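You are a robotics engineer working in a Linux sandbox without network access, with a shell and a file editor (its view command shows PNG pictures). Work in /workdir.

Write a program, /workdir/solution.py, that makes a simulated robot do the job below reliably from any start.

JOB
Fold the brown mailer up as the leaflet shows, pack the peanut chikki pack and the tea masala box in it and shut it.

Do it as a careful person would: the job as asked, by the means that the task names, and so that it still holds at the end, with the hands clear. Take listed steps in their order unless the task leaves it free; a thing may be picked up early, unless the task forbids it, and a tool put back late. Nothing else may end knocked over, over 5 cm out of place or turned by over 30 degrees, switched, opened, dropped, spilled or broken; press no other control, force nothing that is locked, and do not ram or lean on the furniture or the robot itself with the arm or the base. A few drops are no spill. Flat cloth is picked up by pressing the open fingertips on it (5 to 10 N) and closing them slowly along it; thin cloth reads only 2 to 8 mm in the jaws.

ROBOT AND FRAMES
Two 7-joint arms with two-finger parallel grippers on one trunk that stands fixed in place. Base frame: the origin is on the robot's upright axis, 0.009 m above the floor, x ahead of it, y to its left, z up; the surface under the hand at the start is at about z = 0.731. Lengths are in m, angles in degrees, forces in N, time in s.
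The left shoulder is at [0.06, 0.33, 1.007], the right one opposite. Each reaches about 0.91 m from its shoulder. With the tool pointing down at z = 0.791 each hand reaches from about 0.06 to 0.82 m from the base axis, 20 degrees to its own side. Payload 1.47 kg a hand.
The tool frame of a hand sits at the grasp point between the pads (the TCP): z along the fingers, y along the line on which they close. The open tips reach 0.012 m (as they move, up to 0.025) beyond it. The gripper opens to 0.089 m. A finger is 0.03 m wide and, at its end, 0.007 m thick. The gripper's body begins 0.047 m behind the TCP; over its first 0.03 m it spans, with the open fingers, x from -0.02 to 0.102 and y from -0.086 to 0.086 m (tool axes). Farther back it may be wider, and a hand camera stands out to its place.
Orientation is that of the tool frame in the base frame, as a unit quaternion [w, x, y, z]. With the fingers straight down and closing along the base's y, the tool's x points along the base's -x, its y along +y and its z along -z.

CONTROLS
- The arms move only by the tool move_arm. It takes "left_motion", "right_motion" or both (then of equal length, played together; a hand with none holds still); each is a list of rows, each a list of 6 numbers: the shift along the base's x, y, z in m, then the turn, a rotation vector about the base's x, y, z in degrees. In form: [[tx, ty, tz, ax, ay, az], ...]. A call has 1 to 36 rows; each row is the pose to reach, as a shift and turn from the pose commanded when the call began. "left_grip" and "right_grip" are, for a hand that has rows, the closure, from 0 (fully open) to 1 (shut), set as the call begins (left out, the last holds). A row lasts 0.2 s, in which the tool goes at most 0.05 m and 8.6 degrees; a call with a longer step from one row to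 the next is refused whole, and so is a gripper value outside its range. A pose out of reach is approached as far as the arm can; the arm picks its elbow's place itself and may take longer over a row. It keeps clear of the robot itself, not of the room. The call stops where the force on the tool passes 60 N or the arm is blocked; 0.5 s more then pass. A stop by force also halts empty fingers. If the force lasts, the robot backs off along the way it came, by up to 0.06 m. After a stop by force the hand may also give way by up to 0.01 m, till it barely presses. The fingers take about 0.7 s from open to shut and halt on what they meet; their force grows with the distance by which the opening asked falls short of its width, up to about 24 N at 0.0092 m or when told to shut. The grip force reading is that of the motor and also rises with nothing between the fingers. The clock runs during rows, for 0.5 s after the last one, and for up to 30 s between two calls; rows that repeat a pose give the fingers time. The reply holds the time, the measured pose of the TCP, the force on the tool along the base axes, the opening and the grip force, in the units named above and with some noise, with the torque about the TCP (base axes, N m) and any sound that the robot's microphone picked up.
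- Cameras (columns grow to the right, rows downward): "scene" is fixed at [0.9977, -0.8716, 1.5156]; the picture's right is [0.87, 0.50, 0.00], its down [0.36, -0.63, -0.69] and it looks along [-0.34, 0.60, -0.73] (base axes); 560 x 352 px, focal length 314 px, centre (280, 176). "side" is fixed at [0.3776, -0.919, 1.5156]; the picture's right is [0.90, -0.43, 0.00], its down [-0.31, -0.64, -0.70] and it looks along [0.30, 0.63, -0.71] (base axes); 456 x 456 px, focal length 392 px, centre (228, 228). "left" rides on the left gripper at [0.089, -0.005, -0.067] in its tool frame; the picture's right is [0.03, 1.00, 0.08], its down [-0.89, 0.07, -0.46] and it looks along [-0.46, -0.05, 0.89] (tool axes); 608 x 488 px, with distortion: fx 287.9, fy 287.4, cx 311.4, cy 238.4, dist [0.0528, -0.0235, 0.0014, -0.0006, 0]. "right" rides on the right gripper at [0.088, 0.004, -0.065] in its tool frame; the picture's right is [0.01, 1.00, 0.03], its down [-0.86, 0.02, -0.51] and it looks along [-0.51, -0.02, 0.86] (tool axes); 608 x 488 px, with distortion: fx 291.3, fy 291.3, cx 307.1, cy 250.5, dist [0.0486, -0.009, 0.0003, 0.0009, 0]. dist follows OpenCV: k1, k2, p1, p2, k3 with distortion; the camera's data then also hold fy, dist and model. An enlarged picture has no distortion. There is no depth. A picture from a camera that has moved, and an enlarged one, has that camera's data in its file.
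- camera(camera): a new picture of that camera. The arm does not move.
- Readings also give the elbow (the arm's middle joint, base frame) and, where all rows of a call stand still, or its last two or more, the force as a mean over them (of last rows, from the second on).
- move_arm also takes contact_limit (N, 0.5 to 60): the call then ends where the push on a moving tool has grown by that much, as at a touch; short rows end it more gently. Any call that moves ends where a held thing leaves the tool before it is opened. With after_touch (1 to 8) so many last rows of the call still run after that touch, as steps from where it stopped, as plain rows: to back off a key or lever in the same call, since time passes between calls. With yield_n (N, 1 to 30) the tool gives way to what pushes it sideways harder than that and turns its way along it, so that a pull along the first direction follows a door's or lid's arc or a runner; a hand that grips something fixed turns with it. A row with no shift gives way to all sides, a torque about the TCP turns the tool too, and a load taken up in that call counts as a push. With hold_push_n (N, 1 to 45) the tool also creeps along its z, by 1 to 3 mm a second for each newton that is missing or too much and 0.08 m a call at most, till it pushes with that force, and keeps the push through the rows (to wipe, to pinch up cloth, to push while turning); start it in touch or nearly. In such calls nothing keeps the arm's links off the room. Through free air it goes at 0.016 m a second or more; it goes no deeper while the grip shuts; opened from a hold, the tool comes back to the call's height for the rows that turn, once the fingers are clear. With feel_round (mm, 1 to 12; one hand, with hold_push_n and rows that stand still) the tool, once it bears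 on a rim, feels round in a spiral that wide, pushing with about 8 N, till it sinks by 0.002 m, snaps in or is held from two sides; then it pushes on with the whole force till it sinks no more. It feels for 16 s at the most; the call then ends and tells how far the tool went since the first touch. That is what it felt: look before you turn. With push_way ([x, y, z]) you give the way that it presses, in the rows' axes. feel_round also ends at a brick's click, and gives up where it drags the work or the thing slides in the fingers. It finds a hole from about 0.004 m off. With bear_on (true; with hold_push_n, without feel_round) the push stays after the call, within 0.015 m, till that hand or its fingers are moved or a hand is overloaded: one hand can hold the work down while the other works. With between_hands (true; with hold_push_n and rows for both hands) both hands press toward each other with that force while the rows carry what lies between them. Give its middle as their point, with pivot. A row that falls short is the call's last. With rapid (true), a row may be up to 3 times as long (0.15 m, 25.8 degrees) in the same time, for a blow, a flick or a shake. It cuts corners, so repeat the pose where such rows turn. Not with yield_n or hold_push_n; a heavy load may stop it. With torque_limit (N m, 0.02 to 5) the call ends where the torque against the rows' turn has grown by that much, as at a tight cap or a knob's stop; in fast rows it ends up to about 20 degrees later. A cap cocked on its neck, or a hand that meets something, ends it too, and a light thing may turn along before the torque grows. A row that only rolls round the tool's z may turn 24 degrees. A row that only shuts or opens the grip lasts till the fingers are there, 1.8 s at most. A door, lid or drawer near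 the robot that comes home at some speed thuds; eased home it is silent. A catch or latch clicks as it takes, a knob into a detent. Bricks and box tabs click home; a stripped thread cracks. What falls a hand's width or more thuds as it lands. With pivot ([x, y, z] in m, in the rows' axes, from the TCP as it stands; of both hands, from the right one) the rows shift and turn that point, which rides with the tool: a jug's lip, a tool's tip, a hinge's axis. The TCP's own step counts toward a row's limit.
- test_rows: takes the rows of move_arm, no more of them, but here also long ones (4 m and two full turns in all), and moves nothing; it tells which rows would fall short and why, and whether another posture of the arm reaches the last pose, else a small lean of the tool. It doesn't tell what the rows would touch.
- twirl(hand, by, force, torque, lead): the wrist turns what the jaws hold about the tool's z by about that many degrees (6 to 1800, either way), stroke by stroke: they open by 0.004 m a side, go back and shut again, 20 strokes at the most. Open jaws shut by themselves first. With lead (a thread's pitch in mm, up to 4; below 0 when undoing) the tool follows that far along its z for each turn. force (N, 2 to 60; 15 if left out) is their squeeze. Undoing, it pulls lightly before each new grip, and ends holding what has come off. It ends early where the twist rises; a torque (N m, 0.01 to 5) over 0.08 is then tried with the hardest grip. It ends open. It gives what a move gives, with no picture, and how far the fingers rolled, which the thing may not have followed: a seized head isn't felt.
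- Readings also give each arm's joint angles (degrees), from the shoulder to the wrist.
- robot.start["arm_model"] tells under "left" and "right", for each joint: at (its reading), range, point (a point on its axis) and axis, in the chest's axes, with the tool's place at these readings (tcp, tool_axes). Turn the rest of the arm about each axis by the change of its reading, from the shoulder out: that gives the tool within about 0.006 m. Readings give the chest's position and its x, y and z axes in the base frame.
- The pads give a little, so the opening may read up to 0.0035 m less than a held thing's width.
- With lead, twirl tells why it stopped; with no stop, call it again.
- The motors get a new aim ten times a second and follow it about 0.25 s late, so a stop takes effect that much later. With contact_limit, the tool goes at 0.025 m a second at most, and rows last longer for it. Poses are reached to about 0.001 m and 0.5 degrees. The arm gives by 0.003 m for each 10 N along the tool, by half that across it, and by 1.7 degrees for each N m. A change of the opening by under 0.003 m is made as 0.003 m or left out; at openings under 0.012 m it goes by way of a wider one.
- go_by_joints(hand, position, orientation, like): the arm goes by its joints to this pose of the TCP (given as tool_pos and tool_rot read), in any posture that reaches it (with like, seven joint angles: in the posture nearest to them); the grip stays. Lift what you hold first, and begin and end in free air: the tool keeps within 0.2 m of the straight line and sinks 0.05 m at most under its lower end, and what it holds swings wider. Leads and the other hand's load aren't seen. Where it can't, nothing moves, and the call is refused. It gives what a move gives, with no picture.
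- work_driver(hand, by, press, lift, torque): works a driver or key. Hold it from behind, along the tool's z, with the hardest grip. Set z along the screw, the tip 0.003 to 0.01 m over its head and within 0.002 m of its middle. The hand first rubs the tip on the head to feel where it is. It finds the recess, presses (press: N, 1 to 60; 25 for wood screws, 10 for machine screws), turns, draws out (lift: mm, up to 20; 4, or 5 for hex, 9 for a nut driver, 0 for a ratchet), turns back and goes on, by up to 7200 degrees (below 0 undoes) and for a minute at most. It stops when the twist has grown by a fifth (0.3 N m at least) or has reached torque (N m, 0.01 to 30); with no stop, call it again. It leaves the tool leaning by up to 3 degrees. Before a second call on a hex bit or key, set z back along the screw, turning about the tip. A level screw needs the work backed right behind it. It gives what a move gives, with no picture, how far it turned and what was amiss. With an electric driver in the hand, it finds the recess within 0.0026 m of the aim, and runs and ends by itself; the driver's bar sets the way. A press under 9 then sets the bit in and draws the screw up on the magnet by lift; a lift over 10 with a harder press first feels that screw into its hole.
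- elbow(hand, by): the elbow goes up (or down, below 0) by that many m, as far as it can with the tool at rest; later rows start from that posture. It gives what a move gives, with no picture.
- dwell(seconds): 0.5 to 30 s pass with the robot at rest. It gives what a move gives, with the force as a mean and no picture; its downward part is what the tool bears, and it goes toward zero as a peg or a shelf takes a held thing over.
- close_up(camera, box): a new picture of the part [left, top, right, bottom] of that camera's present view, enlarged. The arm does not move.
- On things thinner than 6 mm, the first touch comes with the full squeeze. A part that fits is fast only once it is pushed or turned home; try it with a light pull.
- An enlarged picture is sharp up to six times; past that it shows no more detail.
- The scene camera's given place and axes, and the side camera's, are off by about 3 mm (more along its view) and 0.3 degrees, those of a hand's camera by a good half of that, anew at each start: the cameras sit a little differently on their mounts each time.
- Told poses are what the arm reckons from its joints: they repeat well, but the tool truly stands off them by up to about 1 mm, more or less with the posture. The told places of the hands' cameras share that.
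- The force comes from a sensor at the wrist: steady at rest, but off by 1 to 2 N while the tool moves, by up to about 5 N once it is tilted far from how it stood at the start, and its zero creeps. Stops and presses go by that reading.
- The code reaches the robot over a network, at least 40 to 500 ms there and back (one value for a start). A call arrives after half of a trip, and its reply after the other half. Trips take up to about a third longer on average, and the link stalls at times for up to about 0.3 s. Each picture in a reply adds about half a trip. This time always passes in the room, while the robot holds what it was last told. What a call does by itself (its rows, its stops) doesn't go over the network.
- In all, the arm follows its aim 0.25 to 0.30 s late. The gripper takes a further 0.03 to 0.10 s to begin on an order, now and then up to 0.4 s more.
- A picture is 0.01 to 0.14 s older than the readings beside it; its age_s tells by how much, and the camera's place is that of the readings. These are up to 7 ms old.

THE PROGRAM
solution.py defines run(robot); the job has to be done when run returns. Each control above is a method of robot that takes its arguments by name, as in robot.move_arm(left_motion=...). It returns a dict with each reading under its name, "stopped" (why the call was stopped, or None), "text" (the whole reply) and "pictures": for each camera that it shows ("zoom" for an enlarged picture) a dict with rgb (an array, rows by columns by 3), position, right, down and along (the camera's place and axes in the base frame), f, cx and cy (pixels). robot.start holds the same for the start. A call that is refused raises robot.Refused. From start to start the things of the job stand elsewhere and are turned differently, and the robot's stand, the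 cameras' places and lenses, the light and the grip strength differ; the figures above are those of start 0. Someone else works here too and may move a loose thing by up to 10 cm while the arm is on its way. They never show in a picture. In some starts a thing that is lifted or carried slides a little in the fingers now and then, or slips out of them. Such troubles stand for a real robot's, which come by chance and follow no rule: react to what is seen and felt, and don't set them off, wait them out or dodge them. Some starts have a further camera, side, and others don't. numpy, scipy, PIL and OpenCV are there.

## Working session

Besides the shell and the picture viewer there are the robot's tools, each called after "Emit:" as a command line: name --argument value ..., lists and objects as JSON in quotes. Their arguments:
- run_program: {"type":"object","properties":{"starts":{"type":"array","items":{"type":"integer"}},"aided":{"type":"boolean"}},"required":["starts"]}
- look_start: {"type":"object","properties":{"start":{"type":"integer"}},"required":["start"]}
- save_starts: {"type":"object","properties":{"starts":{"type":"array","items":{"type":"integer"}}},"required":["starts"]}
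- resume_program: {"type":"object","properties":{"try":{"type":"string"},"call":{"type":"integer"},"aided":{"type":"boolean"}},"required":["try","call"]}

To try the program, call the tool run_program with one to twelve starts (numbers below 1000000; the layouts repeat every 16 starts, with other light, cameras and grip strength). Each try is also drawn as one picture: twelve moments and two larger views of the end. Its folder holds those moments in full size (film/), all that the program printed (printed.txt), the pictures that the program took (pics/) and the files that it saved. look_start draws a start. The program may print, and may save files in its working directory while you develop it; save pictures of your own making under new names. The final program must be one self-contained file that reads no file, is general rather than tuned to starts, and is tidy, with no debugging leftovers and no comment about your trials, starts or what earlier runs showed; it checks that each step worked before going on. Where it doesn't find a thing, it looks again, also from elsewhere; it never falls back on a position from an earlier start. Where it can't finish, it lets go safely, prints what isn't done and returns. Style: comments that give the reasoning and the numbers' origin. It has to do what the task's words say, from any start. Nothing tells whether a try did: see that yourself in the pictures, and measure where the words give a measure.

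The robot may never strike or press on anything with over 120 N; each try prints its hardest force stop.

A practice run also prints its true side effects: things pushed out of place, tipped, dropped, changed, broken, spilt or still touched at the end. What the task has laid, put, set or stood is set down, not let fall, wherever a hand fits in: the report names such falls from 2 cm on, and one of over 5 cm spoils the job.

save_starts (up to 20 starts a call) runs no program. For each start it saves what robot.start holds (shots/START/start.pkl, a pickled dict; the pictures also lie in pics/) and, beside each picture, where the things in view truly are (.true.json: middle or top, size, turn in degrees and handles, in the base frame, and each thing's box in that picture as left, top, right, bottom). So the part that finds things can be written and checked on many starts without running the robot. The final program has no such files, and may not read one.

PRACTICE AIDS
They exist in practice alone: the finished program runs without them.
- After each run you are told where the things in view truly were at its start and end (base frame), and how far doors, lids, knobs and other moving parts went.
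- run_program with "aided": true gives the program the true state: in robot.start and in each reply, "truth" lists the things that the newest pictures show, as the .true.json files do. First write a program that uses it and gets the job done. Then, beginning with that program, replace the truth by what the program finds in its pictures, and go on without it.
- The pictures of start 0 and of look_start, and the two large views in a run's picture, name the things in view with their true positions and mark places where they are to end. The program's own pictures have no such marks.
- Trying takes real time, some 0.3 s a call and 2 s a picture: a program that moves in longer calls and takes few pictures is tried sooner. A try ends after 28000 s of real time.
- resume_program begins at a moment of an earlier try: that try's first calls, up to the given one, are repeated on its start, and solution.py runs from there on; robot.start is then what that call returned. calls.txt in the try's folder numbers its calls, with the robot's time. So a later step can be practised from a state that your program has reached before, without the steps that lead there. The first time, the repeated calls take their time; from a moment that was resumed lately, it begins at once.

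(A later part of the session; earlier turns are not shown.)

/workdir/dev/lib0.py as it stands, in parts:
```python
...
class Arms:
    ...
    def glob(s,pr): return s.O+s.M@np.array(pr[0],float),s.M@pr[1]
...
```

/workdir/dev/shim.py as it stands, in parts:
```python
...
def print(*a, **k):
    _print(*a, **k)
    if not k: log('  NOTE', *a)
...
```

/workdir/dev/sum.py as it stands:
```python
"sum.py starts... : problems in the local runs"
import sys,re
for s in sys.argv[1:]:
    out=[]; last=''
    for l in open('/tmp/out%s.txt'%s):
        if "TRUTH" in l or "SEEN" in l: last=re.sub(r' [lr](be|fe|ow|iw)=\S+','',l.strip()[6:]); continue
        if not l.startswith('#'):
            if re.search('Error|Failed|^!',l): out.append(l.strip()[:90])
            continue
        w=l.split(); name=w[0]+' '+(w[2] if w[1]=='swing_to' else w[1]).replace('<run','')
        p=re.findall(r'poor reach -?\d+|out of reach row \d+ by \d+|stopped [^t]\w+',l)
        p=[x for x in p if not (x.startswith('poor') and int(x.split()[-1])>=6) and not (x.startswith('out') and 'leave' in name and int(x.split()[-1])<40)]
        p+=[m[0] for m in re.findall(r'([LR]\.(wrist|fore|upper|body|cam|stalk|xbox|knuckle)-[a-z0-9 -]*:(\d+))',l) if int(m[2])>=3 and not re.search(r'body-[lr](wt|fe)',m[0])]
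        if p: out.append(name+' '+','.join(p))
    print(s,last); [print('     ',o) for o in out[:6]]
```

```bash
cd /workdir; cut -c1-220 runs/061_start130/log.txt | head -70; ls runs/061_start130 runs/061_start130/film
```

```text
#2  fold_up l [-276.3  655.7  329.6] F [ 0.3 -0.4 -0.5] o88.8  
#3  fold_up r [-110.4   50.1  330. ] F [ 0.   0.  -0.1] o88.8  
#4  look<find_blank r [-129.8  260.4  330. ] F [-0.1  0.1 -0.1] o88.8  
#5 swing_to look<find_blank l [-13.1 137.4 330.8] F [ 0.5 -0.2  0.2] o88.8  
#7  look<survey r [-130.3  260.   329.9] F [0.  0.  0.1] o88.8  
#8 swing_to look<survey l [-65.7 -31.8 329.5] F [0.2 0.  0.2] o88.8  
#11 swing_to look<survey l [ 87.1  52.8 329.7] F [ 0.4 -0.2 -0.3] o88.8  
#14 swing_to look<survey l [ -3.9 113.4 329.3] F [-0.   0.1 -0.4] o88.8  
#17  look<survey l [-130.4  260.1  329.6] F [ 0.3 -0.1 -0.2] o88.8  
#18 swing_to look<survey r [-83.5   5.  329.6] F [ 0.   0.  -0.2] o88.8  
#21 swing_to look<survey r [ 31.9 126.6 329.9] F [-0.2  0.2 -0.3] o88.8  
#24 swing_to look<survey r [ 14.5 121.4 329.8] F [ 0.1 -0.1  0. ] o88.8  
#30  survey r [ 0.6 29.7 25.4] F [-0.2  0.2  0.8] o0.0 ["stopped in row 11 (right hand): the force on the tool changed by as much as was asked; the commanded pose now lies on the row's line, as far along as the tool got"
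#33 swing_to look<see_mailer r [-36.2 147.8 330.2] F [0.  0.1 0.3] o0.0  
#34  look<see_mailer r [-36.4 148.  329.8] F [-0.  -0.1  0.3] o88.8  
  SEEN #36  | [555.9 119.4 749.8] -4.5 
  SEEN #36  | [555.9 119.4 749.8] -4.5  [ 2.1 -3.7  1.2 -0.2 -0.2  0.2] [ 0.4 -0.8 -0.2 -0.1  0.   0.2]
#37  look<see_pack r [-129.9  260.6  328.9] F [-0.  -0.2 -0.2] o88.8  
#38 swing_to look<see_pack l [  6.2 269.5 330.2] F [ 0.1 -0.2  0.1] o88.8  
#40  look<see_pack l [-130.3  259.9  330.1] F [ 0.5 -0.1  0.4] o88.8  
#41 swing_to look<see_pack r [ 48.8 265.2 330.4] F [-0.1 -0.1  0.2] o88.8  
  PACK p #43 [  97.3 -253.9    0. ] 89 [86.4 40.1 19. ]
#47  slide r [ 90.5 254.   45.3] F [-0.3 -0.2  0.3] o0.0 ["stopped in row 10 (right hand): the force on the tool changed by as much as was asked; the commanded pose now lies on the row's line, as far along as the tool go
#48 BEAR slide r [ 90.5 254.1  45.2] [0. 0. 6.] F [-0.4  0.8  5.6] True o0.0 
#49  slide r [ 92.  308.   45.1] F [-1.9 -3.2  7.2] o0.0  
#52 swing_to look<see_mailer r [-36.1 148.2 330. ] F [-0.2  0.   0.4] o0.0  
#53  look<see_mailer r [-36.1 148.2 330. ] F [-0.4  0.   0.2] o88.8  
  SEEN #55  | [556.1 119.8 749.8] -4.5 
#56 swing_to look<see_pack r [ 85.3 289.9 329.7] F [-0.2  0.   0.3] o88.8  
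  PACK p #58 [  99.8 -267.4    0. ] 89 [86.8 40.2 19. ]
#62  slide r [ 93.5 267.3  45.6] F [-0.3  0.1 -0.1] o0.0 ["stopped in row 11 (right hand): the force on the tool changed by as much as was asked; the commanded pose now lies on the row's line, as far along as the tool go
#63 BEAR slide r [ 93.  267.6  45.6] [0. 0. 6.] F [-0.5  0.8  5.1] True o0.0 
#64  slide r [103.5 311.5  45.6] F [-0.1 -0.4  6.2] o0.0  
#67 swing_to look<see_mailer r [-35.2 147.9 330.2] F [-0.1 -0.1 -0.1] o0.0  
#68  look<see_mailer r [-35.2 148.  330.1] F [-0.2 -0.2 -0.1] o88.8  
  SEEN #70  | [555.7 119.6 749.8] -4.5 
#71 swing_to look<see_pack r [ 97.1 289.  329.6] F [-0.  -0.3 -0.3] o88.8  
  PACK p #73 [ 104.9 -279.6    0. ] 89 [86.3 40.  18.9]
#77  slide r [ 99.3 279.7  45.6] F [-1.   0.6  1.9] o0.0 ["stopped in row 10 (right hand): the force on the tool changed by as much as was asked; the commanded pose now lies on the row's line, as far along as the tool go
#79 BEAR slide r [ 99.2 279.9  45.4] [0. 0. 6.] F [ 0.6 -0.   6. ] True o0.0 
#80  slide r [ 93.5 306.7  45.4] F [ 0.6 -3.9  6. ] o0.0  
#83 swing_to look<see_mailer r [-35.9 148.4 330. ] F [-0.  -0.4 -0.1] o0.0  
#84  look<see_mailer r [-36.  148.4 329.9] F [ 0.1 -0.6 -0.2] o88.8  
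  SEEN #86  | [556.  119.4 749.8] -4.5 
#87 swing_to look<see_pack r [ 86.1 289.7 330.5] F [-0.  -0.2 -0.2] o88.8  
  PACK p #89 [ 103.8 -293.1    0. ] 88 [86.  40.2 19. ]
#93  slide r [ 97.6 292.8  45.4] F [0.3 0.1 0.7] o0.0 ["stopped in row 10 (right hand): the force on the tool changed by as much as was asked; the commanded pose now lies on the row's line, as far along as the tool got"]
#94 BEAR slide r [ 97.5 292.9  45.3] [0. 0. 6.] F [-1.4  0.4  6.1] True o0.0 
#95  slide r [ 93.2 308.   45.4] F [-0.7 -2.7  6.2] o0.0  
#98 swing_to look<see_mailer r [-35.5 148.7 330.5] F [-0.2  0.3 -0.1] o0.0  
#99  look<see_mailer r [-35.5 148.7 330.2] F [0.  0.4 0.1] o88.8  
  SEEN #101  | [555.6 119.5 749.8] -4.5 
#102 swing_to look<see_pack r [ 86.6 289.5 330.4] F [-0.1  0.1  0.4] o88.8  
  PACK p #104 [ 104.4 -293.1    0. ] 88 [86.  40.2 19. ]
#108  slide r [ 98.3 293.1  45.6] F [ 0.1 -0.1  0.2] o0.0 ["stopped in row 10 (right hand): the force on the tool changed by as much as was asked; the commanded pose now lies on the row's line, as far along as the tool g
#109 BEAR slide r [ 98.2 293.3  45.4] [0. 0. 6.] F [-0.7  0.7  5.4] True o0.0 
#110  slide r [ 93.7 307.7  45.3] F [-0.2 -3.4  5.5] o0.0  
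#113 swing_to look<see_mailer r [-35.3 148.2 330.3] F [-0.2 -0.2 -0.2] o0.0  
#114  look<see_mailer r [-35.3 148.2 330.1] F [-0.1 -0.3 -0.3] o88.8  
  SEEN #116  | [556.1 119.9 749.8] -4.5 
#117 swing_to look<see_pack r [ 86.  289.8 330. ] F [-0.2  0.  -0.1] o88.8  
  PACK p #119 [ 103.8 -293.5    0. ] 88 [86.  40.2 19. ]
#123  slide r [ 97.8 293.3  45.5] F [-2.7  0.8  5. ] o0.0 ["stopped in row 11 (right hand): the force on the tool changed by as much as was asked; the commanded pose now lies on the row's line, as far along as the tool g
#123 BEAR slide r [ 97.8 293.3  45.5] [0. 0. 6.] F [-2.7  0.8  5. ] True o0.0 
#124  slide r [ 93.7 309.9  45.5] F [ 0.1 -0.3  0.2] o0.0  
#127 swing_to look<see_mailer r [-36.  148.1 329.9] F [-0.3 -0.3  0. ] o0.0  
#128  look<see_mailer r [-36.  148.1 329.9] F [-0.4 -0.4 -0.2] o88.8  
  SEEN #130  | [555.8 119.5 749.8] -4.5 
#131 swing_to look<see_pack r [ 86.5 288.8 330.1] F [-0.2 -0.1  0.3] o88.8  
  PACK p #133 [ 104.1 -293.2    0. ] 88 [85.7 40.2 19. ]
runs/061_start130:
calls.txt
film
film.png
log.txt
pics
printed.txt
rec.pkl
solution.py

runs/061_start130/film:
00_0s.png
01_24s.png
02_52s.png
03_71s.png
04_87s.png
05_110s.png
06_139s.png
07_164s.png
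08_196s.png
09_229s.png
10_290s.png
11_324s.png
```

```bash
cd /workdir; ls runs/061_start130/pics | tr '\n' ' '; python3 - <<'E'
from PIL import Image
import glob
fs=sorted(glob.glob('runs/061_start130/pics/*right.png'))
print(fs)
E
```

```text
000_left.json 000_left.png 000_right.json 000_right.png 000_scene.json 000_scene.png 000_side.json 000_side.png 006_left.json 006_left.png 010_left.json 010_left.png 011_zoom.json 011_zoom.png 013_left.json 013_left.png 014_zoom.json 014_zoom.png 017_left.json 017_left.png 018_zoom.json 018_zoom.png 021_right.json 021_right.png 022_zoom.json 022_zoom.png 025_right.json 025_right.png 026_zoom.json 026_zoom.png 028_right.json 028_right.png 029_zoom.json 029_zoom.png 041_right.json 041_right.png 042_zoom.json 042_zoom.png 047_left.json 047_left.png 051_right.json 051_right.png 052_zoom.json 052_zoom.png 067_right.json 067_right.png 068_zoom.json 068_zoom.png 071_right.json 071_right.png 072_zoom.json 072_zoom.png 087_right.json 087_right.png 088_zoom.json 088_zoom.png 090_right.json 090_right.png 091_zoom.json 091_zoom.png 107_right.json 107_right.png 108_zoom.json 108_zoom.png 110_right.json 110_right.png 111_zoom.json 111_zoom.png 125_right.json 125_right.png 126_zoom.json 126_zoom.png 128_right.json 128_right.png 129_zoom.json 129_zoom.png 142_right.json 142_right.png 144_zoom.json 144_zoom.png 146_right.json 146_right.png 147_zoom.json 147_zoom.png 159_right.json 159_right.png 160_zoom.json 160_zoom.png 162_right.json 162_right.png 163_zoom.json 163_zoom.png 176_right.json 176_right.png 177_zoom.json 177_zoom.png 179_right.json 179_right.png 180_zoom.json 180_zoom.png 193_right.json 193_right.png 194_zoom.json 194_zoom.png ['runs/061_start130/pics/000_right.png', 'runs/061_start130/pics/021_right.png', 'runs/061_start130/pics/025_right.png',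 'runs/061_start130/pics/028_right.png', 'runs/061_start130/pics/041_right.png', 'runs/061_start130/pics/051_right.png', 'runs/061_start130/pics/067_right.png', 'runs/061_start130/pics/071_right.png', 'runs/061_start130/pics/087_right.png', 'runs/061_start130/pics/090_right.png', 'runs/061_start130/pics/107_right.png', 'runs/061_start130/pics/110_right.png', 'runs/061_start130/pics/125_right.png', 'runs/061_start130/pics/128_right.png', 'runs/061_start130/pics/142_right.png', 'runs/061_start130/pics/146_right.png', 'runs/061_start130/pics/159_right.png', 'runs/061_start130/pics/162_right.png', 'runs/061_start130/pics/176_right.png', 'runs/061_start130/pics/179_right.png', 'runs/061_start130/pics/193_right.png']
```

View /workdir/runs/061_start130/film/10_290s.png

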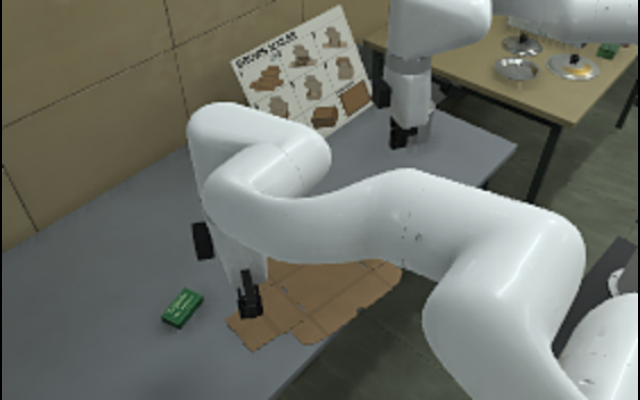

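```bash
cd /workdir; python3 - <<'E'
from PIL import Image
d='runs/061_start130/pics/'
fs=['051_right.png','052_zoom.png','179_right.png','180_zoom.png']
ims=[Image.open(d+f).convert('RGB').resize((608,488)) for f in fs]
W=Image.new('RGB',(1216,976))
for i,m in enumerate(ims): W.paste(m,((i%2)*608,(i//2)*488))
W.save('dev/a.png')
E
cat runs/061_start130/printed.txt | head; sed -n 70,100p runs/061_start130/log.txt | cut -c1-150
```

```text
Stopped, as the peanut chikki pack could not be brought to its place. Not done: folding the mailer up, packing it, shutting it.
  PACK p #133 [ 104.1 -293.2    0. ] 88 [85.7 40.2 19. ]
#137  slide r [ 97.8 293.3  45.4] F [0.  0.2 0.1] o0.0 ["stopped in row 10 (right hand): the force on the tool changed by as much as was asked; the co
#138 BEAR slide r [ 97.8 293.3  45.2] [0. 0. 6.] F [-0.6  1.1  5.4] True o0.0 
#139  slide r [ 93.1 307.8  45.3] F [-0.3 -2.9  5.5] o0.0  
#142 swing_to look<see_mailer r [-35.3 148.4 330.1] F [ 0.2  0.4 -0.4] o0.0  
#143  look<see_mailer r [-35.3 148.4 330.2] F [ 0.   0.4 -0.4] o88.8  
  SEEN #145  | [555.9 119.5 749.8] -4.5 
#146 swing_to look<see_pack r [ 86.7 289.4 329.9] F [-0.1  0.3 -0.2] o88.8  
  PACK p #148 [ 104.  -292.9    0. ] 88 [86.  40.2 19. ]
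#152  slide r [ 98.2 292.7  45.3] F [0.  0.  0.6] o0.0 ["stopped in row 11 (right hand): the force on the tool changed by as much as was asked; the co
#153 BEAR slide r [ 98.  292.7  45.2] [0. 0. 6.] F [0.4 0.4 5.6] True o0.0 
#154  slide r [ 92.9 307.8  45.2] F [-0.5 -3.1  5.9] o0.0  
#157 swing_to look<see_mailer r [-35.6 148.3 329.8] F [ 0.3 -0.2 -0.1] o0.0  
#158  look<see_mailer r [-35.7 148.4 329.9] F [ 0.1 -0.1  0. ] o88.8  
  SEEN #160  | [556.1 119.5 749.8] -4.5 
  NOTE Stopped, as the peanut chikki pack could not be brought to its place. Not done: folding the mailer up, packing it, shutting it.
```

View /workdir/dev/a.png

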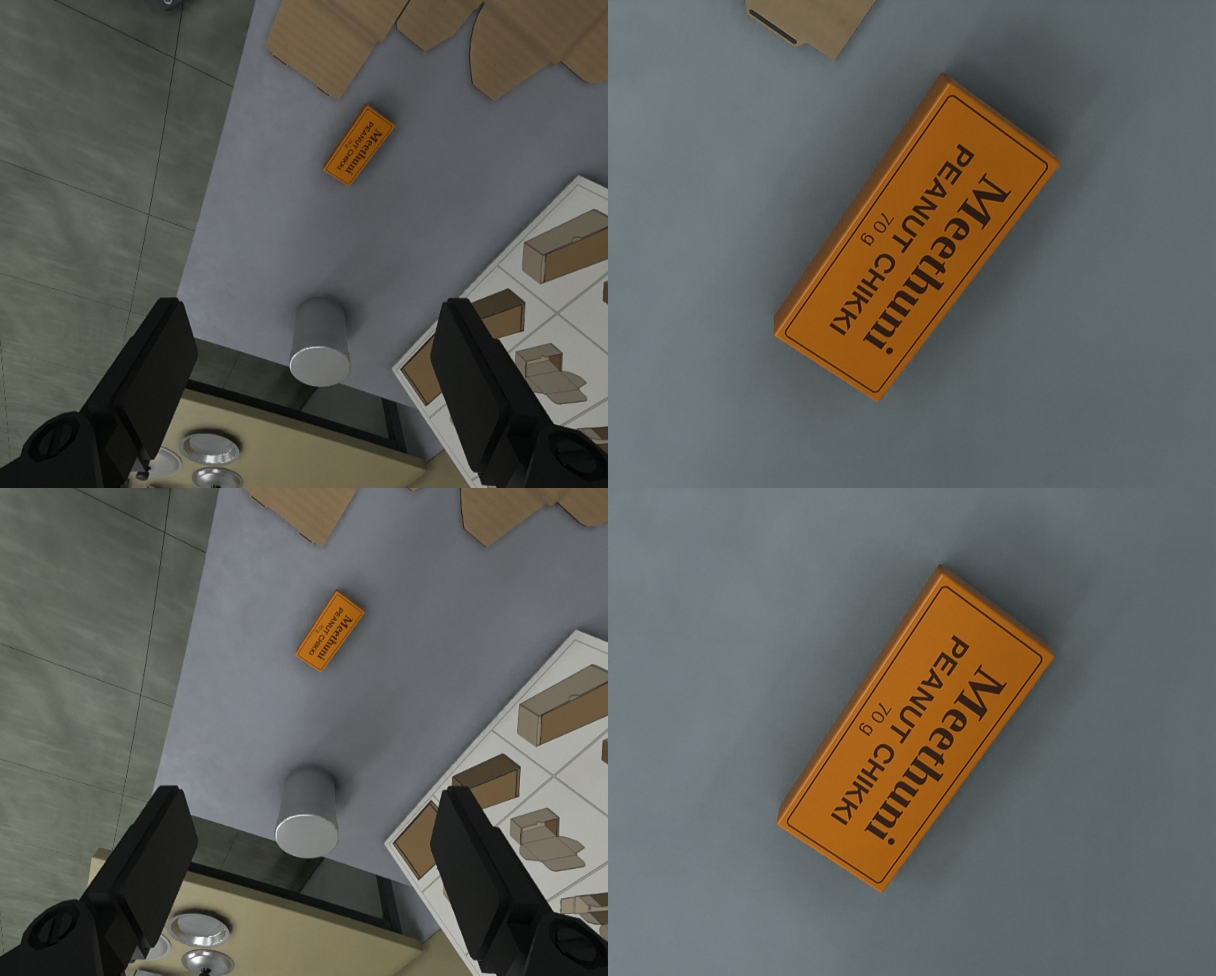

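```bash
cd /workdir; for f in runs/0[3-6]*/log.txt; do n=$(grep -c "  slide [lr]" $f); [ $n -gt 0 ] && { echo $f; grep "  slide [lr]" $f | grep -v stopped | cut -c1-90 | head -3; }; done; ls /tmp/out*.txt | wc -l; grep -c "BEAR slide" /tmp/out*.txt | tr '\n' ' '; grep -n "pad\|friction" dev/sim.py | cut -c1-260
```

```text
runs/037_start18/log.txt
#49  slide r [113.6 311.   45.4] F [0.3 0.8 4.5] o0.0  
#64  slide r [ 93.9 333.9  45.2] F [ 1.2 -2.1  4.3] o0.0  
#82  slide l [113.7 289.6  45.5] F [ 0.7 -1.5  4.8] o0.0  
runs/037_start20/log.txt
#48  slide l [-78.2 420.3  44.1] F [1.  0.9 4.6] o0.0  
#62  slide r [144.3 219.8  36.1] F [0.  0.1 0.2] o0.0  
#82  slide r [142.7 299.   48.1] F [-1.  -0.9  6.2] o0.0  
runs/037_start5/log.txt
#49  slide r [152.4 308.3  45.3] F [ 1.  -2.4  4.1] o0.0  
#64  slide r [133.5 330.8  45.5] F [ 1.3 -1.6  5.3] o0.0  
#84  slide l [-47.2 310.3  48.9] F [-1.2  0.1  5.4] o0.0  
runs/038_start1/log.txt
#52  slide l [-27.6 319.4  43.5] F [-2.2 -0.3  6.8] o0.0  
#71  slide r [122.7 319.6  46.6] F [-1.5 -0.7  6.2] o0.0  
#438  slide r [ 42.6 359.9  46.6] F [-1.1  0.   5.6] o0.0  
runs/038_start18/log.txt
#49  slide r [112.6 308.3  45.6] F [-0.  -1.8  5.1] o0.0  
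#70  slide l [114.  289.6  45.6] F [ 0.8 -1.1  4.9] o0.0  
#260  slide r [104.5 280.1  45.5] F [ 0.8 -0.   5.2] o0.0  
runs/038_start20/log.txt
#52  slide r [134.  300.1  48. ] F [ 0.7 -0.1  5.4] o0.0  
#419  slide r [ 62.8 329.8  48. ] F [-1.3  0.3  4.6] o0.0  
#471  slide r [ 62.4 330.5  48.1] F [-1.7  0.2  6.2] o0.0  
runs/038_start29/log.txt
#482  slide l [ 92.7 290.4  44. ] F [-1.2  1.   4.9] o0.0  
runs/038_start3/log.txt
#48  slide l [163.9 289.2  43.7] F [ 1.1 -0.9  6. ] o0.0  
#63  slide l [163.4 290.1  43.7] F [0.4 0.4 5.3] o0.0  
#78  slide l [163.2 289.7  43.5] F [ 0.5 -0.1  5.1] o0.0  
runs/038_start8/log.txt
#58  slide r [ 62.5 269.7  47.6] F [-0.9 -0.2  4.7] o0.0  
#74  slide r [ -7.3 289.   47.6] F [-1.7 -1.4  5.1] o0.0  
#450  slide r [ -5.  284.2  47.5] F [1.7 0.3 5.6] o0.0  
runs/039_start1/log.txt
#51  slide l [-27.5 320.   43.7] F [-1.9 -0.2  6.3] o0.0  
#68  slide r [ 88.1 269.1  35.8] F [ 0.5 -0.2  0.4] o0.0  
#87  slide r [132.8 319.9  46.8] F [-0.9  0.4  4.9] o0.0  
runs/039_start18/log.txt
#49  slide r [102.7 308.1  45. ] F [-0.6 -2.1  5.5] o0.0  
#71  slide l [113.7 288.   45.2] F [ 0.  -1.7  5.3] o0.0  
runs/039_start20/log.txt
#52  slide r [143.2 309.6  47.9] F [ 0.4 -1.2  5.3] o0.0  
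runs/039_start29/log.txt
#369  slide r [ 82.8 290.1  46.7] F [-1.1  0.3  6. ] o0.0  
#401  slide r [102.  269.9  47.5] F [-1.6 -0.1  5.1] o0.0  
#445  slide r [102.2 270.   48.2] F [-1.7 -0.1  5. ] o0.0  
runs/039_start6/log.txt
#48  slide l [103.4 280.4  46.4] F [-0.3 -0.3  6.3] o0.0  
#71  slide r [ 62.5 310.3  46. ] F [-1.7 -0.1  6.7] o0.0  
runs/039_start7/log.txt
#49  slide l [-47.7 328.6  43.9] F [-1.5 -0.7  6.7] o0.0  
#67  slide r [213.5 310.7  47.6] F [0.2 0.6 6. ] o0.0  
runs/041_start105/log.txt
#47  slide r [123.8 289.5  46.3] F [ 2.  -0.4  4.2] o0.0  
#73  slide l [ 42.4 321.1  46.9] F [-2.3  1.3  6.8] o0.0  
runs/041_start107/log.txt
#47  slide r [134.1 299.5  46.5] F [ 1.8 -1.4  5.2] o0.0  
#68  slide l [ -7.8 310.   48. ] F [-2.5 -0.1  6.5] o0.0  
runs/041_start108/log.txt
#50  slide r [ 22.  310.4  43.6] F [-3.2  0.   6.8] o0.0  
runs/041_start96/log.txt
#54  slide r [ 82.8 270.3  46.7] F [-1.7  0.   5.5] o0.0  
runs/048_start115/log.txt
#49  slide l [171.1 300.7  37.8] F [-0.  -0.1 -0.1] o0.0  
#64  slide l [174.4 310.1  43.7] F [ 0.9 -0.5  6.4] o0.0  
#86  slide r [-18.  310.2  47.4] F [-1.8 -0.   6.2] o0.0  
runs/048_start117/log.txt
#47  slide r [163.4 308.8  45.4] F [ 0.2 -1.5  4.7] o0.0  
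#70  slide l [-47.4 310.   49.9] F [-0.9 -0.5  5.1] o0.0  
#461  slide r [ 72.9 311.   45.2] F [-1.8  0.8  5.3] o0.0  
runs/048_start120/log.txt
#57  slide r [ 31.3 299.4  47.1] F [-3.8 -1.5  7.7] o0.0  
#72  slide r [ -8.4 299.5  47.1] F [-4.  -0.2  7.1] o0.0  
runs/048_start121/log.txt
#46  slide r [124.3 289.   46.1] F [ 1.7 -0.2  6. ] o0.0  
#68  slide l [ 42.1 320.9  46.8] F [-2.2  1.3  6.7] o0.0  
runs/048_start126/log.txt
#48  slide l [ 82.6 269.6  44.5] F [-2.   0.5  6.2] o0.0  
#69  slide r [ 62.7 309.6  46.2] F [ 0.  -0.6  5.7] o0.0  
#447  slide l [ 82.5 270.9  44.4] F [-2.3  0.7  6. ] o0.0  
runs/048_start127/log.txt
#51  slide r [282.9 307.4  47.8] F [-1.5 -2.4  6.5] o0.0  
runs/061_start130/log.txt
#49  slide r [ 92.  308.   45.1] F [-1.9 -3.2  7.2] o0.0  
#64  slide r [103.5 311.5  45.6] F [-0.1 -0.4  6.2] o0.0  
#80  slide r [ 93.5 306.7  45.4] F [ 0.6 -3.9  6. ] o0.0  
runs/061_start133/log.txt
#47  slide r [164.  311.   45.6] F [0.9 1.1 5. ] o0.0  
#70  slide l [-47.6 309.7  49.6] F [-2.5 -0.6  6.6] o0.0  
runs/061_start137/log.txt
#46  slide r [123.7 289.2  46.2] F [ 0.9 -0.9  5.9] o0.0  
#67  slide l [ 41.9 329.9  46.2] F [-2.3 -0.1  6.3] o0.0  
runs/061_start142/log.txt
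#45  slide l [-31.7 281.   36.3] F [ 0.1  0.1 -0.3] o0.0  
#64  slide l [ 81.7 270.7  43.3] F [-2.5  1.3  5.9] o0.0  
#85  slide r [ 62.7 310.   45.8] F [-2.2 -0.1  6.6] o0.0  
20
/tmp/out0.txt:0 /tmp/out1.txt:0 /tmp/out10.txt:0 /tmp/out11.txt:0 /tmp/out12.txt:0 /tmp/out13.txt:0 /tmp/out14.txt:3 /tmp/out15.txt:0 /tmp/out18.txt:2 /tmp/out2.txt:0 /tmp/out20.txt:3 /tmp/out28.txt:2 /tmp/out29.txt:0 /tmp/out3.txt:5 /tmp/out4.txt:0 /tmp/out5.txt:7 /tmp/out6.txt:0 /tmp/out7.txt:0 /tmp/out8.txt:4 /tmp/out9.txt:4 30:def build(s,mu_pad,mu_card,pose=None,away=0):
40:        x+='<freejoint/>' if par is None else '<joint name="%s" pos="%s 0" axis="%s 0" range="-100 172" armature="2e-5" damping="%g" frictionloss="%g" solreffriction=".004 1" solimpfriction=".999 .9999 .001" solimplimit=".99 .999 .001" solreflimit=".004 1"/
41:        for i,p in enumerate(polys): x+='<geom name="%s:%d" %s density="170" friction="%g" rgba=".66 .56 .44 1"/>'%(n,i,mesh([(a,b,z) for a,b in p for z in (-1.5,1.5)]),mu_card)
43:    w='<geom name="table" type="plane" size="2 2 1" pos="0 0 %g" friction=".3" rgba=".45 .47 .5 1"/>'%zt+panel('base')
47:        w+='<body name="%s" pos="%s" euler="0 0 %g"><freejoint/><geom name="%s" type="box" size="%s" mass=".06" friction=".4" rgba="%s"/></body>'%(n,f([t['centre'][0],t['centre'][1],zt+t['size'][2]/2]),t['yaw'],n,f(np.array(t['size'])/2),col)
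51:        col='contype="%d" conaffinity="%d"'%(bit,7-bit); W=col+' rgba=".9 .9 .9 1" mass="0" friction=".5"'; B=col+' rgba=".2 .2 .2 1" friction=".6"'
72:            w+='<geom name="%s pad" type="box" size=".015 .002 .0185" pos="0 %g %g" mass="0" %s rgba=".35 .2 .2 1" friction="%g" priority="1"/></body></body></body>'%(n,k*(y0+2)/1000,(t-1.2-18.5)/1000,col,mu_pad)
83:    def __init__(s,start,keep=.62,stiff=1.,mu_pad=.9,mu_card=.4,pose=None,away=0,top=1.):
84:        s.m,s.st,s.P,s.th=build(start,mu_pad,mu_card,pose,away); m=s.m; s.d=mujoco.MjData(m); s.k=mujoco.MjData(m); s._n=0
```

```bash
cd /workdir; cat dev/loc.py; cat dev/all.sh; cat dev/lay.py | head -40; nproc
```

```text
"run solution.py in my local sim: loc.py START [film t0 dt n az el] ; options k=v"
import sys,os; sys.path.insert(0,'/workdir/dev'); sys.path.insert(0,'/workdir'); os.makedirs('/tmp/loc%s'%sys.argv[1],exist_ok=True); os.chdir('/tmp/loc%s'%sys.argv[1])
import sim, solution, traceback
kw={a.split('=')[0]:eval(a.split('=')[1]) for a in sys.argv[2:] if '=' in a}; film=kw.pop('film',None); quiet=kw.pop('q',0); since=kw.pop('since',0)
v=kw.pop('v',1); sim.Robot.eyes=kw.pop('eyes',0); sim.Robot.trace=kw.pop('trace',None); until=kw.pop('until',9999); sim.Robot.opt=kw.pop('opt',{}); r=sim.Robot(int(sys.argv[1]),**kw); r.verbose=v
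if 1:
    mv=r.move_arm
    def move(**k):
        if r._n>=until: raise KeyboardInterrupt
        r.film=[r.d.time+film[2]*.5,film[2],str(r._n+1),*film[3:]] if film and film[0]<=r._n+1<=film[1] else None
        return mv(**k)
    r.move_arm=move
try: solution.run(r)
except KeyboardInterrupt: pass
except Exception: traceback.print_exc(limit=-2)
for l in open('log.txt'):
    if l[0]=='#' and (int(l[1:].split()[0])<since or quiet and not any(x in l for x in ('reach','stopped','.knuckle','.body','.cam','.xbox','.stalk','.wrist','.fore','.upper'))): continue
    print(l.rstrip()[:230])
print('t',r.d.time)
if r.frames: r.frames=r.frames[:20]; r.sheet(4)
import pickle; pickle.dump((r.swept,r.gn,r.th['brown mailer']),open('swept.pkl','wb'))
# all.sh "starts" options... : local sim on several layouts, two at a time
cd /workdir; S=$1; shift
echo $S | tr ' ' '\n' | OMP_NUM_THREADS=1 OPENBLAS_NUM_THREADS=1 xargs -P2 -I{} sh -c "python3 dev/loc.py {} $* > /tmp/out{}.txt 2>&1"
python3 dev/sum.py $S
import sys; sys.path.insert(0,'dev')
from sim import *
for s in range(16):
    th=things(s); m=th['brown mailer']; g=(m['yaw']+90+180)%360-180; c=np.array(m['centre'])*1000
    M=Rot.from_euler('z',g,degrees=True).as_matrix()
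    o='%2d c(%3.0f,%4.0f,%3.0f) g%4.0f '%(s,*c,g)
    for n,t in th.items():
        if n.startswith('brown'): continue
        p=M.T@(np.array(t.get('centre',t.get('top',[0,0,0])))*1000-c)
        o+='| %s (%4.0f,%4.0f) y%4.0f '%(n[:6],p[0],p[1],(t.get('yaw',0)-g+90)%180-90)
    print(o)
2
```

```bash
cd /workdir; python3 dev/lay.py 2>&1 | cut -c1-230; for s in 133 137 138 141 142; do echo == $s; grep -n "holding_ears\|press_home\|NOTE" runs/061_start$s/log.txt | grep -v "as was asked" | cut -c1-130 | sed -n 1,200p | grep "BEAR\|NOTE" | head -14; grep "SEEN" runs/061_start$s/log.txt | sed -n '/ow=/p' | head -3 | cut -c1-150; done
```

```text
 0 c(580, -34,732) g   3 | peanut (  94, 287) y -77 | tea ma (  88,-253) y  53 
 1 c(594, -35,743) g -21 | peanut ( -76, 334) y -83 | tea ma (  97,-267) y  57 
 2 c(557, 119,751) g  -4 | peanut (  95,-254) y  89 | tea ma ( 123, 276) y -68 
 3 c(597,  19,747) g  17 | peanut ( 213, 244) y  38 | tea ma ( -57,-332) y  78 | tamari ( -71,-549) y  -2 | steel  ( 229, 461) y -72 
 4 c(603, -73,733) g -20 | peanut ( -50, 395) y -75 | tea ma ( 149,-220) y  79 
 5 c(614, -14,751) g -25 | peanut ( 148,-184) y -81 | tea ma (-158, 191) y -67 
 6 c(588,  18,733) g   3 | peanut ( 105, 213) y -46 | tea ma ( -38,-306) y -79 
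 7 c(594, -65,747) g -34 | peanut (-134, 274) y -73 | tea ma ( 177,-251) y -49 
 8 c(594, -42,737) g  13 | peanut ( 213, 317) y  61 | tea ma ( -95,-235) y  34 | cleane ( 196, 493) y  68 | steel  (  35,-510) y  75 
 9 c(563, -44,748) g  -7 | peanut ( 169,-267) y  61 | tea ma ( -12, 334) y -82 
10 c(595,  19,742) g   0 | peanut (  81, 342) y -72 | tea ma ( 128,-315) y -81 
11 c(581,  -9,739) g -16 | peanut ( 220,-194) y  71 | tea ma ( -47, 312) y -83 | tamari ( 306,-453) y -55 
12 c(593, -21,738) g  10 | peanut ( -72,-296) y  61 | tea ma ( 117, 290) y -90 
13 c(589, -74,739) g  17 | peanut ( 186, 301) y  47 | tea ma (   9,-312) y -83 | rice t ( 221, 523) y  86 
14 c(576,   8,743) g   1 | peanut ( -27, 281) y -71 | tea ma (  38,-292) y  88 
15 c(595,  48,750) g -42 | peanut (-209, 241) y -41 | tea ma ( 199,-191) y -46 | rice t (-236, 451) y  63 
== 133
119:#319 BEAR holding_ears r [-7.2 91.7 35.3] [0. 0. 3.] F [ 0.7 -0.4  3.9] True o24.0 
121:#322 BEAR holding_ears r [-7.8 91.3 34.8] [ 0.  0. 30.] F [-1.1  0.6 30. ] True o2.9 
131:  NOTE #336 'stopped in row 1 (left hand): the held thing left the tool; ['stopped in row 1 (left hand): the held thing left t
135:#342 BEAR press_home l [-2.2 89.6 41.4] [ 0.  0. 26.] F [-0.6 -0.5 25. ] True o9.2 
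137:#344 BEAR press_home l [-1.9 89.6 40.6] [ 0.  0. 26.] F [-2.7  0.9 27.4] True o9.7 
138:  NOTE #345 'stopped in row 2 (left hand): the force on the tool passed  ['stopped in row 2 (left hand): the force on the tool
163:  NOTE #404 'stopped in row 1 (right hand): the held thing left the tool ['stopped in row 1 (right hand): the held thing left 
170:#412 BEAR press_home r [-1.2 90.3 45.5] [ 0.  0. 26.] F [ 1.3 -0.2 23.9] True o9.7 
173:#417 BEAR press_home r [-3.1 88.5 37.2] [ 0.  0. 28.] F [ 2.6 -2.6 25.6] True o16.5 
  SEEN #303 bw=61 fw=63 lbe=93 lfe=92 liw=15 llw=3 low=45 lwt=31 rbe=93 rfe=91 tf=-2 | [596.8  -6.9 749. ] -1.2 
  SEEN #326 bw=85 fw=82 lbe=93 lfe=92 liw=15 llw=2 low=45 lwt=32 rbe=94 rfe=91 rlw=3 | [597.4  -8.9 749. ] -1.6 
  SEEN #357 bw=88 fw=86 lbe=93 lfe=92 liw=99 llw=2 low=89 lwt=90 rbe=94 rfe=92 | [597.   -6.4 749. ] -1.5 
== 137
118:#321 BEAR holding_ears r [-7.2 89.9 35.6] [0. 0. 3.] F [-0.3 -0.8  3.7] True o24.1 
120:#324 BEAR holding_ears r [-7.8 90.6 34.8] [ 0.  0. 30.] F [-1.4  0.4 27.4] True o2.8 
133:#342 BEAR press_home l [-4.3 89.8 42.1] [ 0.  0. 26.] F [-1.7 -0.7 25.7] True o9.5 
135:#343 BEAR press_home l [-4.  90.1 41. ] [ 0.  0. 26.] F [-1.1 -0.9 25.6] True o9.1 
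137:#344 BEAR press_home l [-3.9 90.1 40.5] [ 0.  0. 26.] F [ 0.2 -0.5 22.9] True o9.1 
139:#346 BEAR press_home l [-3.8 90.  40.2] [ 0.  0. 26.] F [-0.8  0.2 26.1] True o9.1 
141:#347 BEAR press_home l [-3.7 90.1 39.8] [ 0.  0. 26.] F [-1.5  1.2 27.6] True o9.5 
145:#352 BEAR press_home l [-5.4 90.6 37.4] [ 0.  0. 28.] F [ 0.9 -1.7 26.8] True o16.4 
168:  NOTE #411 'stopped in row 2 (right hand): the held thing left the tool ['stopped in row 2 (right hand): the held thing left 
177:#421 BEAR press_home r [-1.4 90.  47. ] [ 0.  0. 26.] F [-0.9  0.5 22.8] True o9.1 
180:#427 BEAR press_home r [-1.6 89.7 37. ] [ 0.  0. 28.] F [-0.6 -0.2 26.7] True o16.4 
  SEEN #305 bw=60 fw=63 lbe=92 lfe=93 liw=13 llw=3 low=56 lwt=32 rbe=92 rfe=91 | [570.2 -25.4 746.7] 4.2 
  SEEN #328 bw=85 fw=80 lbe=92 lfe=93 liw=13 llw=2 low=56 lwt=32 rbe=93 rfe=91 rlw=3 | [569.6 -26.  746.7] 4.4 
  SEEN #362 bw=86 fw=88 lbe=92 lfe=93 liw=88 llw=2 low=88 lwt=91 rbe=93 rfe=91 | [568.4 -25.6 746.7] 4.7 
== 138
103:#292 BEAR holding_ears l [-6.9 91.  35.6] [0. 0. 3.] F [0.7 0.  2.8] True o23.9 
105:#295 BEAR holding_ears l [-7.2 91.3 34.9] [ 0.  0. 30.] F [-0.2  1.6 28.9] True o2.7 
111:  NOTE #305 'stopped in row 1 (right hand): the held thing left the tool ['stopped in row 1 (right hand): the held thing left 
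115:#311  roll_in<lock_wall r [-1.3 77.7 47.2] F [-0.2  5.8  5.1] o31.5 ['NOTE gap 83'] 
116:#312  roll_in<lock_wall r [-2.2 79.9 42.2] F [-0.9  4.8  3.5] o26.2 ['NOTE gap 89'] 
117:  NOTE #313 'stopped in row 1 (right hand): the held thing left the tool ['stopped in row 1 (right hand): the held thing left 
118:#314  bear l [-8.8 90.8 33.3] F [-0.4 -0.  31.2] o2.7 ['NOTE gap 96'] 
119:#315  roll_in<lock_wall r [-2.8 81.7 40.4] F [-0.9 -0.7  1.9] o21.7 ['NOTE gap 96'] 
120:#316  roll_in<lock_wall r [-3.7 88.6 42.5] F [-1.3 -3.4 -1.2] o9.1 ['NOTE gap 111'] 
121:#318 BEAR press_home r [-4.2 88.7 40.4] [ 0.  0. 26.] F [-1.2  0.3 24.8] True o9.5 
123:#320  let_up r [-3.9 88.5 39. ] F [-0.7  2.1  1.3] o9.5 ['NOTE gap 111'] 
124:#321  press_home<roll_in r [-4.3 89.5 39.5] F [ 0.6 -0.5  1. ] o16.3 ['NOTE gap 112'] 
125:#323 BEAR press_home r [-4.4 87.9 36.6] [ 0.  0. 28.] F [ 0.4 -0.6 26.9] True o16.3 
126:#324  let_up r [-2.8 87.9 38. ] F [-1.7  2.1  2.2] o16.3 ['NOTE gap 110'] 
  SEEN #276 bw=60 fw=64 lbe=93 lfe=93 rbe=92 rfe=93 riw=16 rlw=3 row=56 rwt=29 | [579.5   7.9 740.9] -3.6 
  SEEN #299 bw=85 fw=83 lbe=93 lfe=93 llw=3 rbe=92 rfe=92 riw=17 rlw=2 row=56 rwt=29 | [579.9   9.6 740.9] -3.6 
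  SEEN #333 bw=88 fw=87 lbe=94 lfe=93 rbe=92 rfe=92 riw=88 rlw=2 row=90 rwt=91 | [580.5  10.4 740.9] -3.5 
== 141
105:#291 BEAR holding_ears l [-6.9 90.4 35.1] [0. 0. 3.] F [0.1 0.1 2.3] True o24.0 
107:#294 BEAR holding_ears l [-7.6 90.  34.8] [ 0.  0. 30.] F [-0.7  0.3 28.3] True o2.8 
117:  NOTE #307 'stopped in row 1 (right hand): the held thing left the tool ['stopped in row 1 (right hand): the held thing left 
122:#314 BEAR press_home r [-3.3 89.7 39.7] [ 0.  0. 26.] F [ 1.9  0.  26.1] True o9.6 
125:#319 BEAR press_home r [-2.2 87.3 37.5] [ 0.  0. 28.] F [ 1.2 -0.1 27.6] True o15.6 
150:  NOTE #376 'stopped in row 1 (left hand): the held thing left the tool; ['stopped in row 1 (left hand): the held thing left t
156:#383 BEAR press_home l [-2.  89.7 46.1] [ 0.  0. 26.] F [-3.3  1.  23.8] True o9.6 
158:#385 BEAR press_home l [-1.8 89.2 44. ] [ 0.  0. 26.] F [-1.9  0.5 24.7] True o9.6 
161:#390 BEAR press_home l [-3.4 91.  37. ] [ 0.  0. 28.] F [ 3.  -1.  25.8] True o15.6 
  SEEN #276 bw=60 fw=64 lbe=92 lfe=92 rbe=93 rfe=92 riw=15 rlw=2 row=45 rwt=31 | [583.1 -57.8 737.2] 0.6 
  SEEN #298 bw=85 fw=82 lbe=94 lfe=92 llw=3 rbe=93 rfe=92 riw=15 row=45 rwt=32 | [582.8 -57.1 737.2] 0.6 
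  SEEN #329 bw=88 fw=85 lbe=93 lfe=92 rbe=93 rfe=92 riw=88 row=89 rwt=91 | [584.  -56.9 737.2] 0.8 
== 142
23:  NOTE Trying the peanut chikki pack again: the peanut chikki pack was not felt.
130:#340 BEAR holding_ears l [-8.2 90.7 34.7] [0. 0. 3.] F [ 1.  -0.6  3.9] True o24.0 
132:#344 BEAR holding_ears l [-8.  90.3 34. ] [ 0.  0. 30.] F [-0.   0.1 32.6] True o2.9 
138:  NOTE #354 'stopped in row 1 (right hand): the held thing left the tool ['stopped in row 1 (right hand): the held thing left 
142:#359  roll_in<lock_wall r [-1.4 78.4 46.3] F [0.8 6.2 4.9] o31.9 ['NOTE gap 86'] 
143:#360  roll_in<lock_wall r [-0.5 81.2 44.8] F [0.2 6.4 7.2] o25.3 ['NOTE gap 92'] 
144:#361  roll_in<lock_wall r [-1.8 83.3 40.4] F [0.1 4.7 3.2] o20.0 ['NOTE gap 97'] 
145:#362  roll_in<lock_wall r [-3.  89.8 43.4] F [-0.8 -1.2 -2.9] o9.7 ['NOTE gap 110'] 
146:#363  bear r [-2.8 90.5 40.2] F [ 2.5 -0.2 15.9] o9.2 ['NOTE gap 112'] 
147:#364  bear r [-2.8 90.5 39.8] F [-2.4  0.4 28. ] o9.7 ['NOTE gap 111'] 
148:#364 BEAR press_home r [-2.8 90.5 39.8] [ 0.  0. 26.] F [-2.4  0.4 28. ] True o9.7 
149:#365  press_home<roll_in r [-2.4 90.6 39.4] F [-3.6  1.7 27.3] o9.7 ['NOTE gap 111'] 
150:#365 BEAR press_home r [-2.4 90.6 39.4] [ 0.  0. 26.] F [-3.6  1.7 27.3] True o9.7 
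152:#366 BEAR press_home r [-2.3 90.7 39. ] [ 0.  0. 26.] F [ 4.3  0.9 26.4] True o9.7 
  SEEN #324 bw=61 fw=65 lbe=92 lfe=92 rbe=92 rfe=92 riw=16 rlw=3 row=56 rwt=30 tf=-2 | [573.8  -3.  741.9] -1.0 
  SEEN #348 bw=85 fw=81 lbe=94 lfe=92 llw=4 rbe=92 rfe=92 riw=18 row=56 rwt=29 | [573.7  -2.3 741.9] -1.3 
  SEEN #381 bw=88 fw=87 lbe=94 lfe=93 rbe=92 rfe=92 riw=86 row=89 rwt=101 | [573.9  -7.3 741.9] -1.0 
```

```bash
cd /workdir; sed -n 126,146p runs/061_start133/log.txt | cut -c1-330; echo; sed -n 146,162p runs/061_start142/log.txt | cut -c1-330; echo; sed -n 128,147p runs/061_start137/log.txt | cut -c1-200; grep -n "click" runs/061_start1{38,41}/log.txt | cut -c1-200
```

```text
#331  roll_in<lock_wall l [-0.7 84.1 56.7] F [1.  2.3 3.6] o50.4  
#332  roll_in<lock_wall l [-1.4 81.4 54.2] F [0.9 2.5 2.5] o46.4  
#333  roll_in<lock_wall l [-2.  78.2 51.9] F [-1.1  2.8  4.6] o42.9  
#334  roll_in<lock_wall l [-1.9 77.2 47.6] F [0.4 3.  1.4] o37.6  
#335  roll_in<lock_wall l [-1.8 77.8 45.3] F [0.7 4.8 2.7] o33.2  
  NOTE #336 'stopped in row 1 (left hand): the held thing left the tool; ['stopped in row 1 (left hand): the held thing left the tool; the commanded pose is now the measured one']
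#338  roll_in<lock_wall l [-0.8 80.6 41.9] F [-0.2  3.1  3.4] o25.5  
#339  roll_in<lock_wall l [-1.1 82.5 41.6] F [0.2 1.8 4. ] o22.0  
#340  roll_in<lock_wall l [-2.2 89.3 43.6] F [-0.9 -3.5 -1.4] o9.2  
#342 BEAR press_home l [-2.2 89.6 41.4] [ 0.  0. 26.] F [-0.6 -0.5 25. ] True o9.2 
#343  press_home<roll_in l [-1.9 89.6 40.8] F [ 2.2 -1.7 22.4] o9.7  
#344 BEAR press_home l [-1.9 89.6 40.6] [ 0.  0. 26.] F [-2.7  0.9 27.4] True o9.7 
  NOTE #345 'stopped in row 2 (left hand): the force on the tool passed  ['stopped in row 2 (left hand): the force on the tool passed its limit at 75 N (the readings are from after the ']
#348  back_out l [-3.9 91.1 40.3] F [ 0.4 -0.6  1.1] o9.7  
#349  back_out<lock_wall l [-2.7 90.4 42.4] F [0.2 1.  1.3] o19.1  
#352  holding_ears<__exit__ r [-6.  87.7 36.3] F [0.  0.4 0.2] o24.0  
#354 swing_to look<see_mailer l [-51.8 143.8 329.9] F [-0.   0.5  0.3] o19.1  
#355  look<see_mailer l [-50.8 143.9 330.1] F [-0.2  0.4  0.4] o88.9  
  SEEN #357 bw=88 fw=86 lbe=93 lfe=92 liw=99 llw=2 low=89 lwt=90 rbe=94 rfe=92 | [597.   -6.4 749. ] -1.5 
#364 swing_to look<see_mailer r [-43.7 146.1 330.1] F [0.  0.8 0.6] o24.0  
#365  look<see_mailer r [-44.2 146.6 330.7] F [0.2 0.4 0.6] o88.9  

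#363  bear r [-2.8 90.5 40.2] F [ 2.5 -0.2 15.9] o9.2 ['NOTE gap 112'] 
#364  bear r [-2.8 90.5 39.8] F [-2.4  0.4 28. ] o9.7 ['NOTE gap 111'] 
#364 BEAR press_home r [-2.8 90.5 39.8] [ 0.  0. 26.] F [-2.4  0.4 28. ] True o9.7 
#365  press_home<roll_in r [-2.4 90.6 39.4] F [-3.6  1.7 27.3] o9.7 ['NOTE gap 111'] 
#365 BEAR press_home r [-2.4 90.6 39.4] [ 0.  0. 26.] F [-3.6  1.7 27.3] True o9.7 
#366  press_home<roll_in r [-2.3 90.7 39. ] F [ 4.3  0.9 26.4] o9.7  
#366 BEAR press_home r [-2.3 90.7 39. ] [ 0.  0. 26.] F [ 4.3  0.9 26.4] True o9.7 
#367  press_home<roll_in r [-2.5 90.8 38.4] F [ 4.6 -2.9 21.6] o9.7  
#368  bear r [-2.5 90.9 38.2] F [-2.4 -0.5 29. ] o9.7 ['heard: click, click'] 
#368 BEAR press_home r [-2.5 90.9 38.2] [ 0.  0. 26.] F [-2.4 -0.5 29. ] True o9.7 
  NOTE #369 'stopped in row 3 (right hand): the force on the tool passed ['stopped in row 3 (right hand): the force on the tool passed its limit at 71 N (the readings are from after the']
#372  back_out r [-4.8 95.1 39.3] F [ 0.2 -1.7  2.2] o9.7  
#373  back_out<lock_wall r [-4.9 95.1 39.4] F [1.3 1.6 1.9] o19.6  
#376  holding_ears<__exit__ l [-8.5 85.1 34.9] F [ 0.4 -0.1 -0.3] o24.0  
#378 swing_to look<see_mailer r [-43.7 146.1 329.3] F [1.1 0.7 0.6] o19.6  
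#379  look<see_mailer r [-43.8 145.8 329.3] F [1.1 0.6 0.6] o88.9  
  SEEN #381 bw=88 fw=87 lbe=94 lfe=93 rbe=92 rfe=92 riw=86 row=89 rwt=101 | [573.9  -7.3 741.9] -1.0 

#336  roll_in<lock_wall l [-2.3 77.3 49. ] F [-1.4  3.3  2.6] o37.1  
#337  roll_in<lock_wall l [-2.  78.  46.5] F [-1.7  6.4  3.8] o32.9  
#338  roll_in<lock_wall l [-2.1 80.6 43.6] F [-1.3  5.9  5.6] o27.3  
#339  roll_in<lock_wall l [-2.3 83.2 42.4] F [-1.   4.9  5. ] o21.3  
#340  roll_in<lock_wall l [-3.7 89.9 43.4] F [-2.1  3.7  0.2] o9.1  
#342 BEAR press_home l [-4.3 89.8 42.1] [ 0.  0. 26.] F [-1.7 -0.7 25.7] True o9.5 
#343  press_home<roll_in l [-4.  90.1 41. ] F [-1.1 -0.9 25.6] o9.1  
#343 BEAR press_home l [-4.  90.1 41. ] [ 0.  0. 26.] F [-1.1 -0.9 25.6] True o9.1 
#344  press_home<roll_in l [-3.9 90.1 40.5] F [ 0.2 -0.5 22.9] o9.1  
#344 BEAR press_home l [-3.9 90.1 40.5] [ 0.  0. 26.] F [ 0.2 -0.5 22.9] True o9.1 
#345  press_home<roll_in l [-3.8 90.  40.3] F [ 1.6 -2.1 22. ] o9.1  
#346 BEAR press_home l [-3.8 90.  40.2] [ 0.  0. 26.] F [-0.8  0.2 26.1] True o9.1 
#347  press_home<roll_in l [-3.7 90.1 39.8] F [-1.5  1.2 27.6] o9.5  
#347 BEAR press_home l [-3.7 90.1 39.8] [ 0.  0. 26.] F [-1.5  1.2 27.6] True o9.5 
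#348  press_home<roll_in l [-3.7 90.2 39.4] F [ 0.5 -0.9 26.5] o9.5  
#350  press_home<roll_in l [-4.7 91.  40.7] F [-1.9  1.2  0. ] o16.4  
#351  bear l [-5.3 90.6 37.8] F [ 0.4 -1.6 21.8] o16.4 ['heard: click, click'] 
#352 BEAR press_home l [-5.4 90.6 37.4] [ 0.  0. 28.] F [ 0.9 -1.7 26.8] True o16.4 
#354  roll_in<lock_wall l [-5.7 90.  39.1] F [-1.5  3.4  3. ] o24.5  
#357  holding_ears<__exit__ r [-6.6 89.9 37.4] F [-0.1  0.3 -0.1] o24.1  
runs/061_start138/log.txt:122:#319  press_home<roll_in r [-4.6 89.3 38.5] F [ 3.5 -2.2 22.2] o9.5 ['heard: click, click'] 
runs/061_start138/log.txt:158:#389  press_home<roll_in l [-2.7 89.3 39.9] F [ 1.1 -0.2 17.2] o9.5 ['heard: click, click'] 
runs/061_start141/log.txt:123:#315  press_home<roll_in r [-2.9 89.9 38.5] F [ 3.2 -0.7 24.8] o9.6 ['heard: click, click'] 
runs/061_start141/log.txt:159:#386  press_home<roll_in l [-1.2 89.7 42.1] F [-0.1  0.  22.5] o9.6 ['heard: click, click'] 
```

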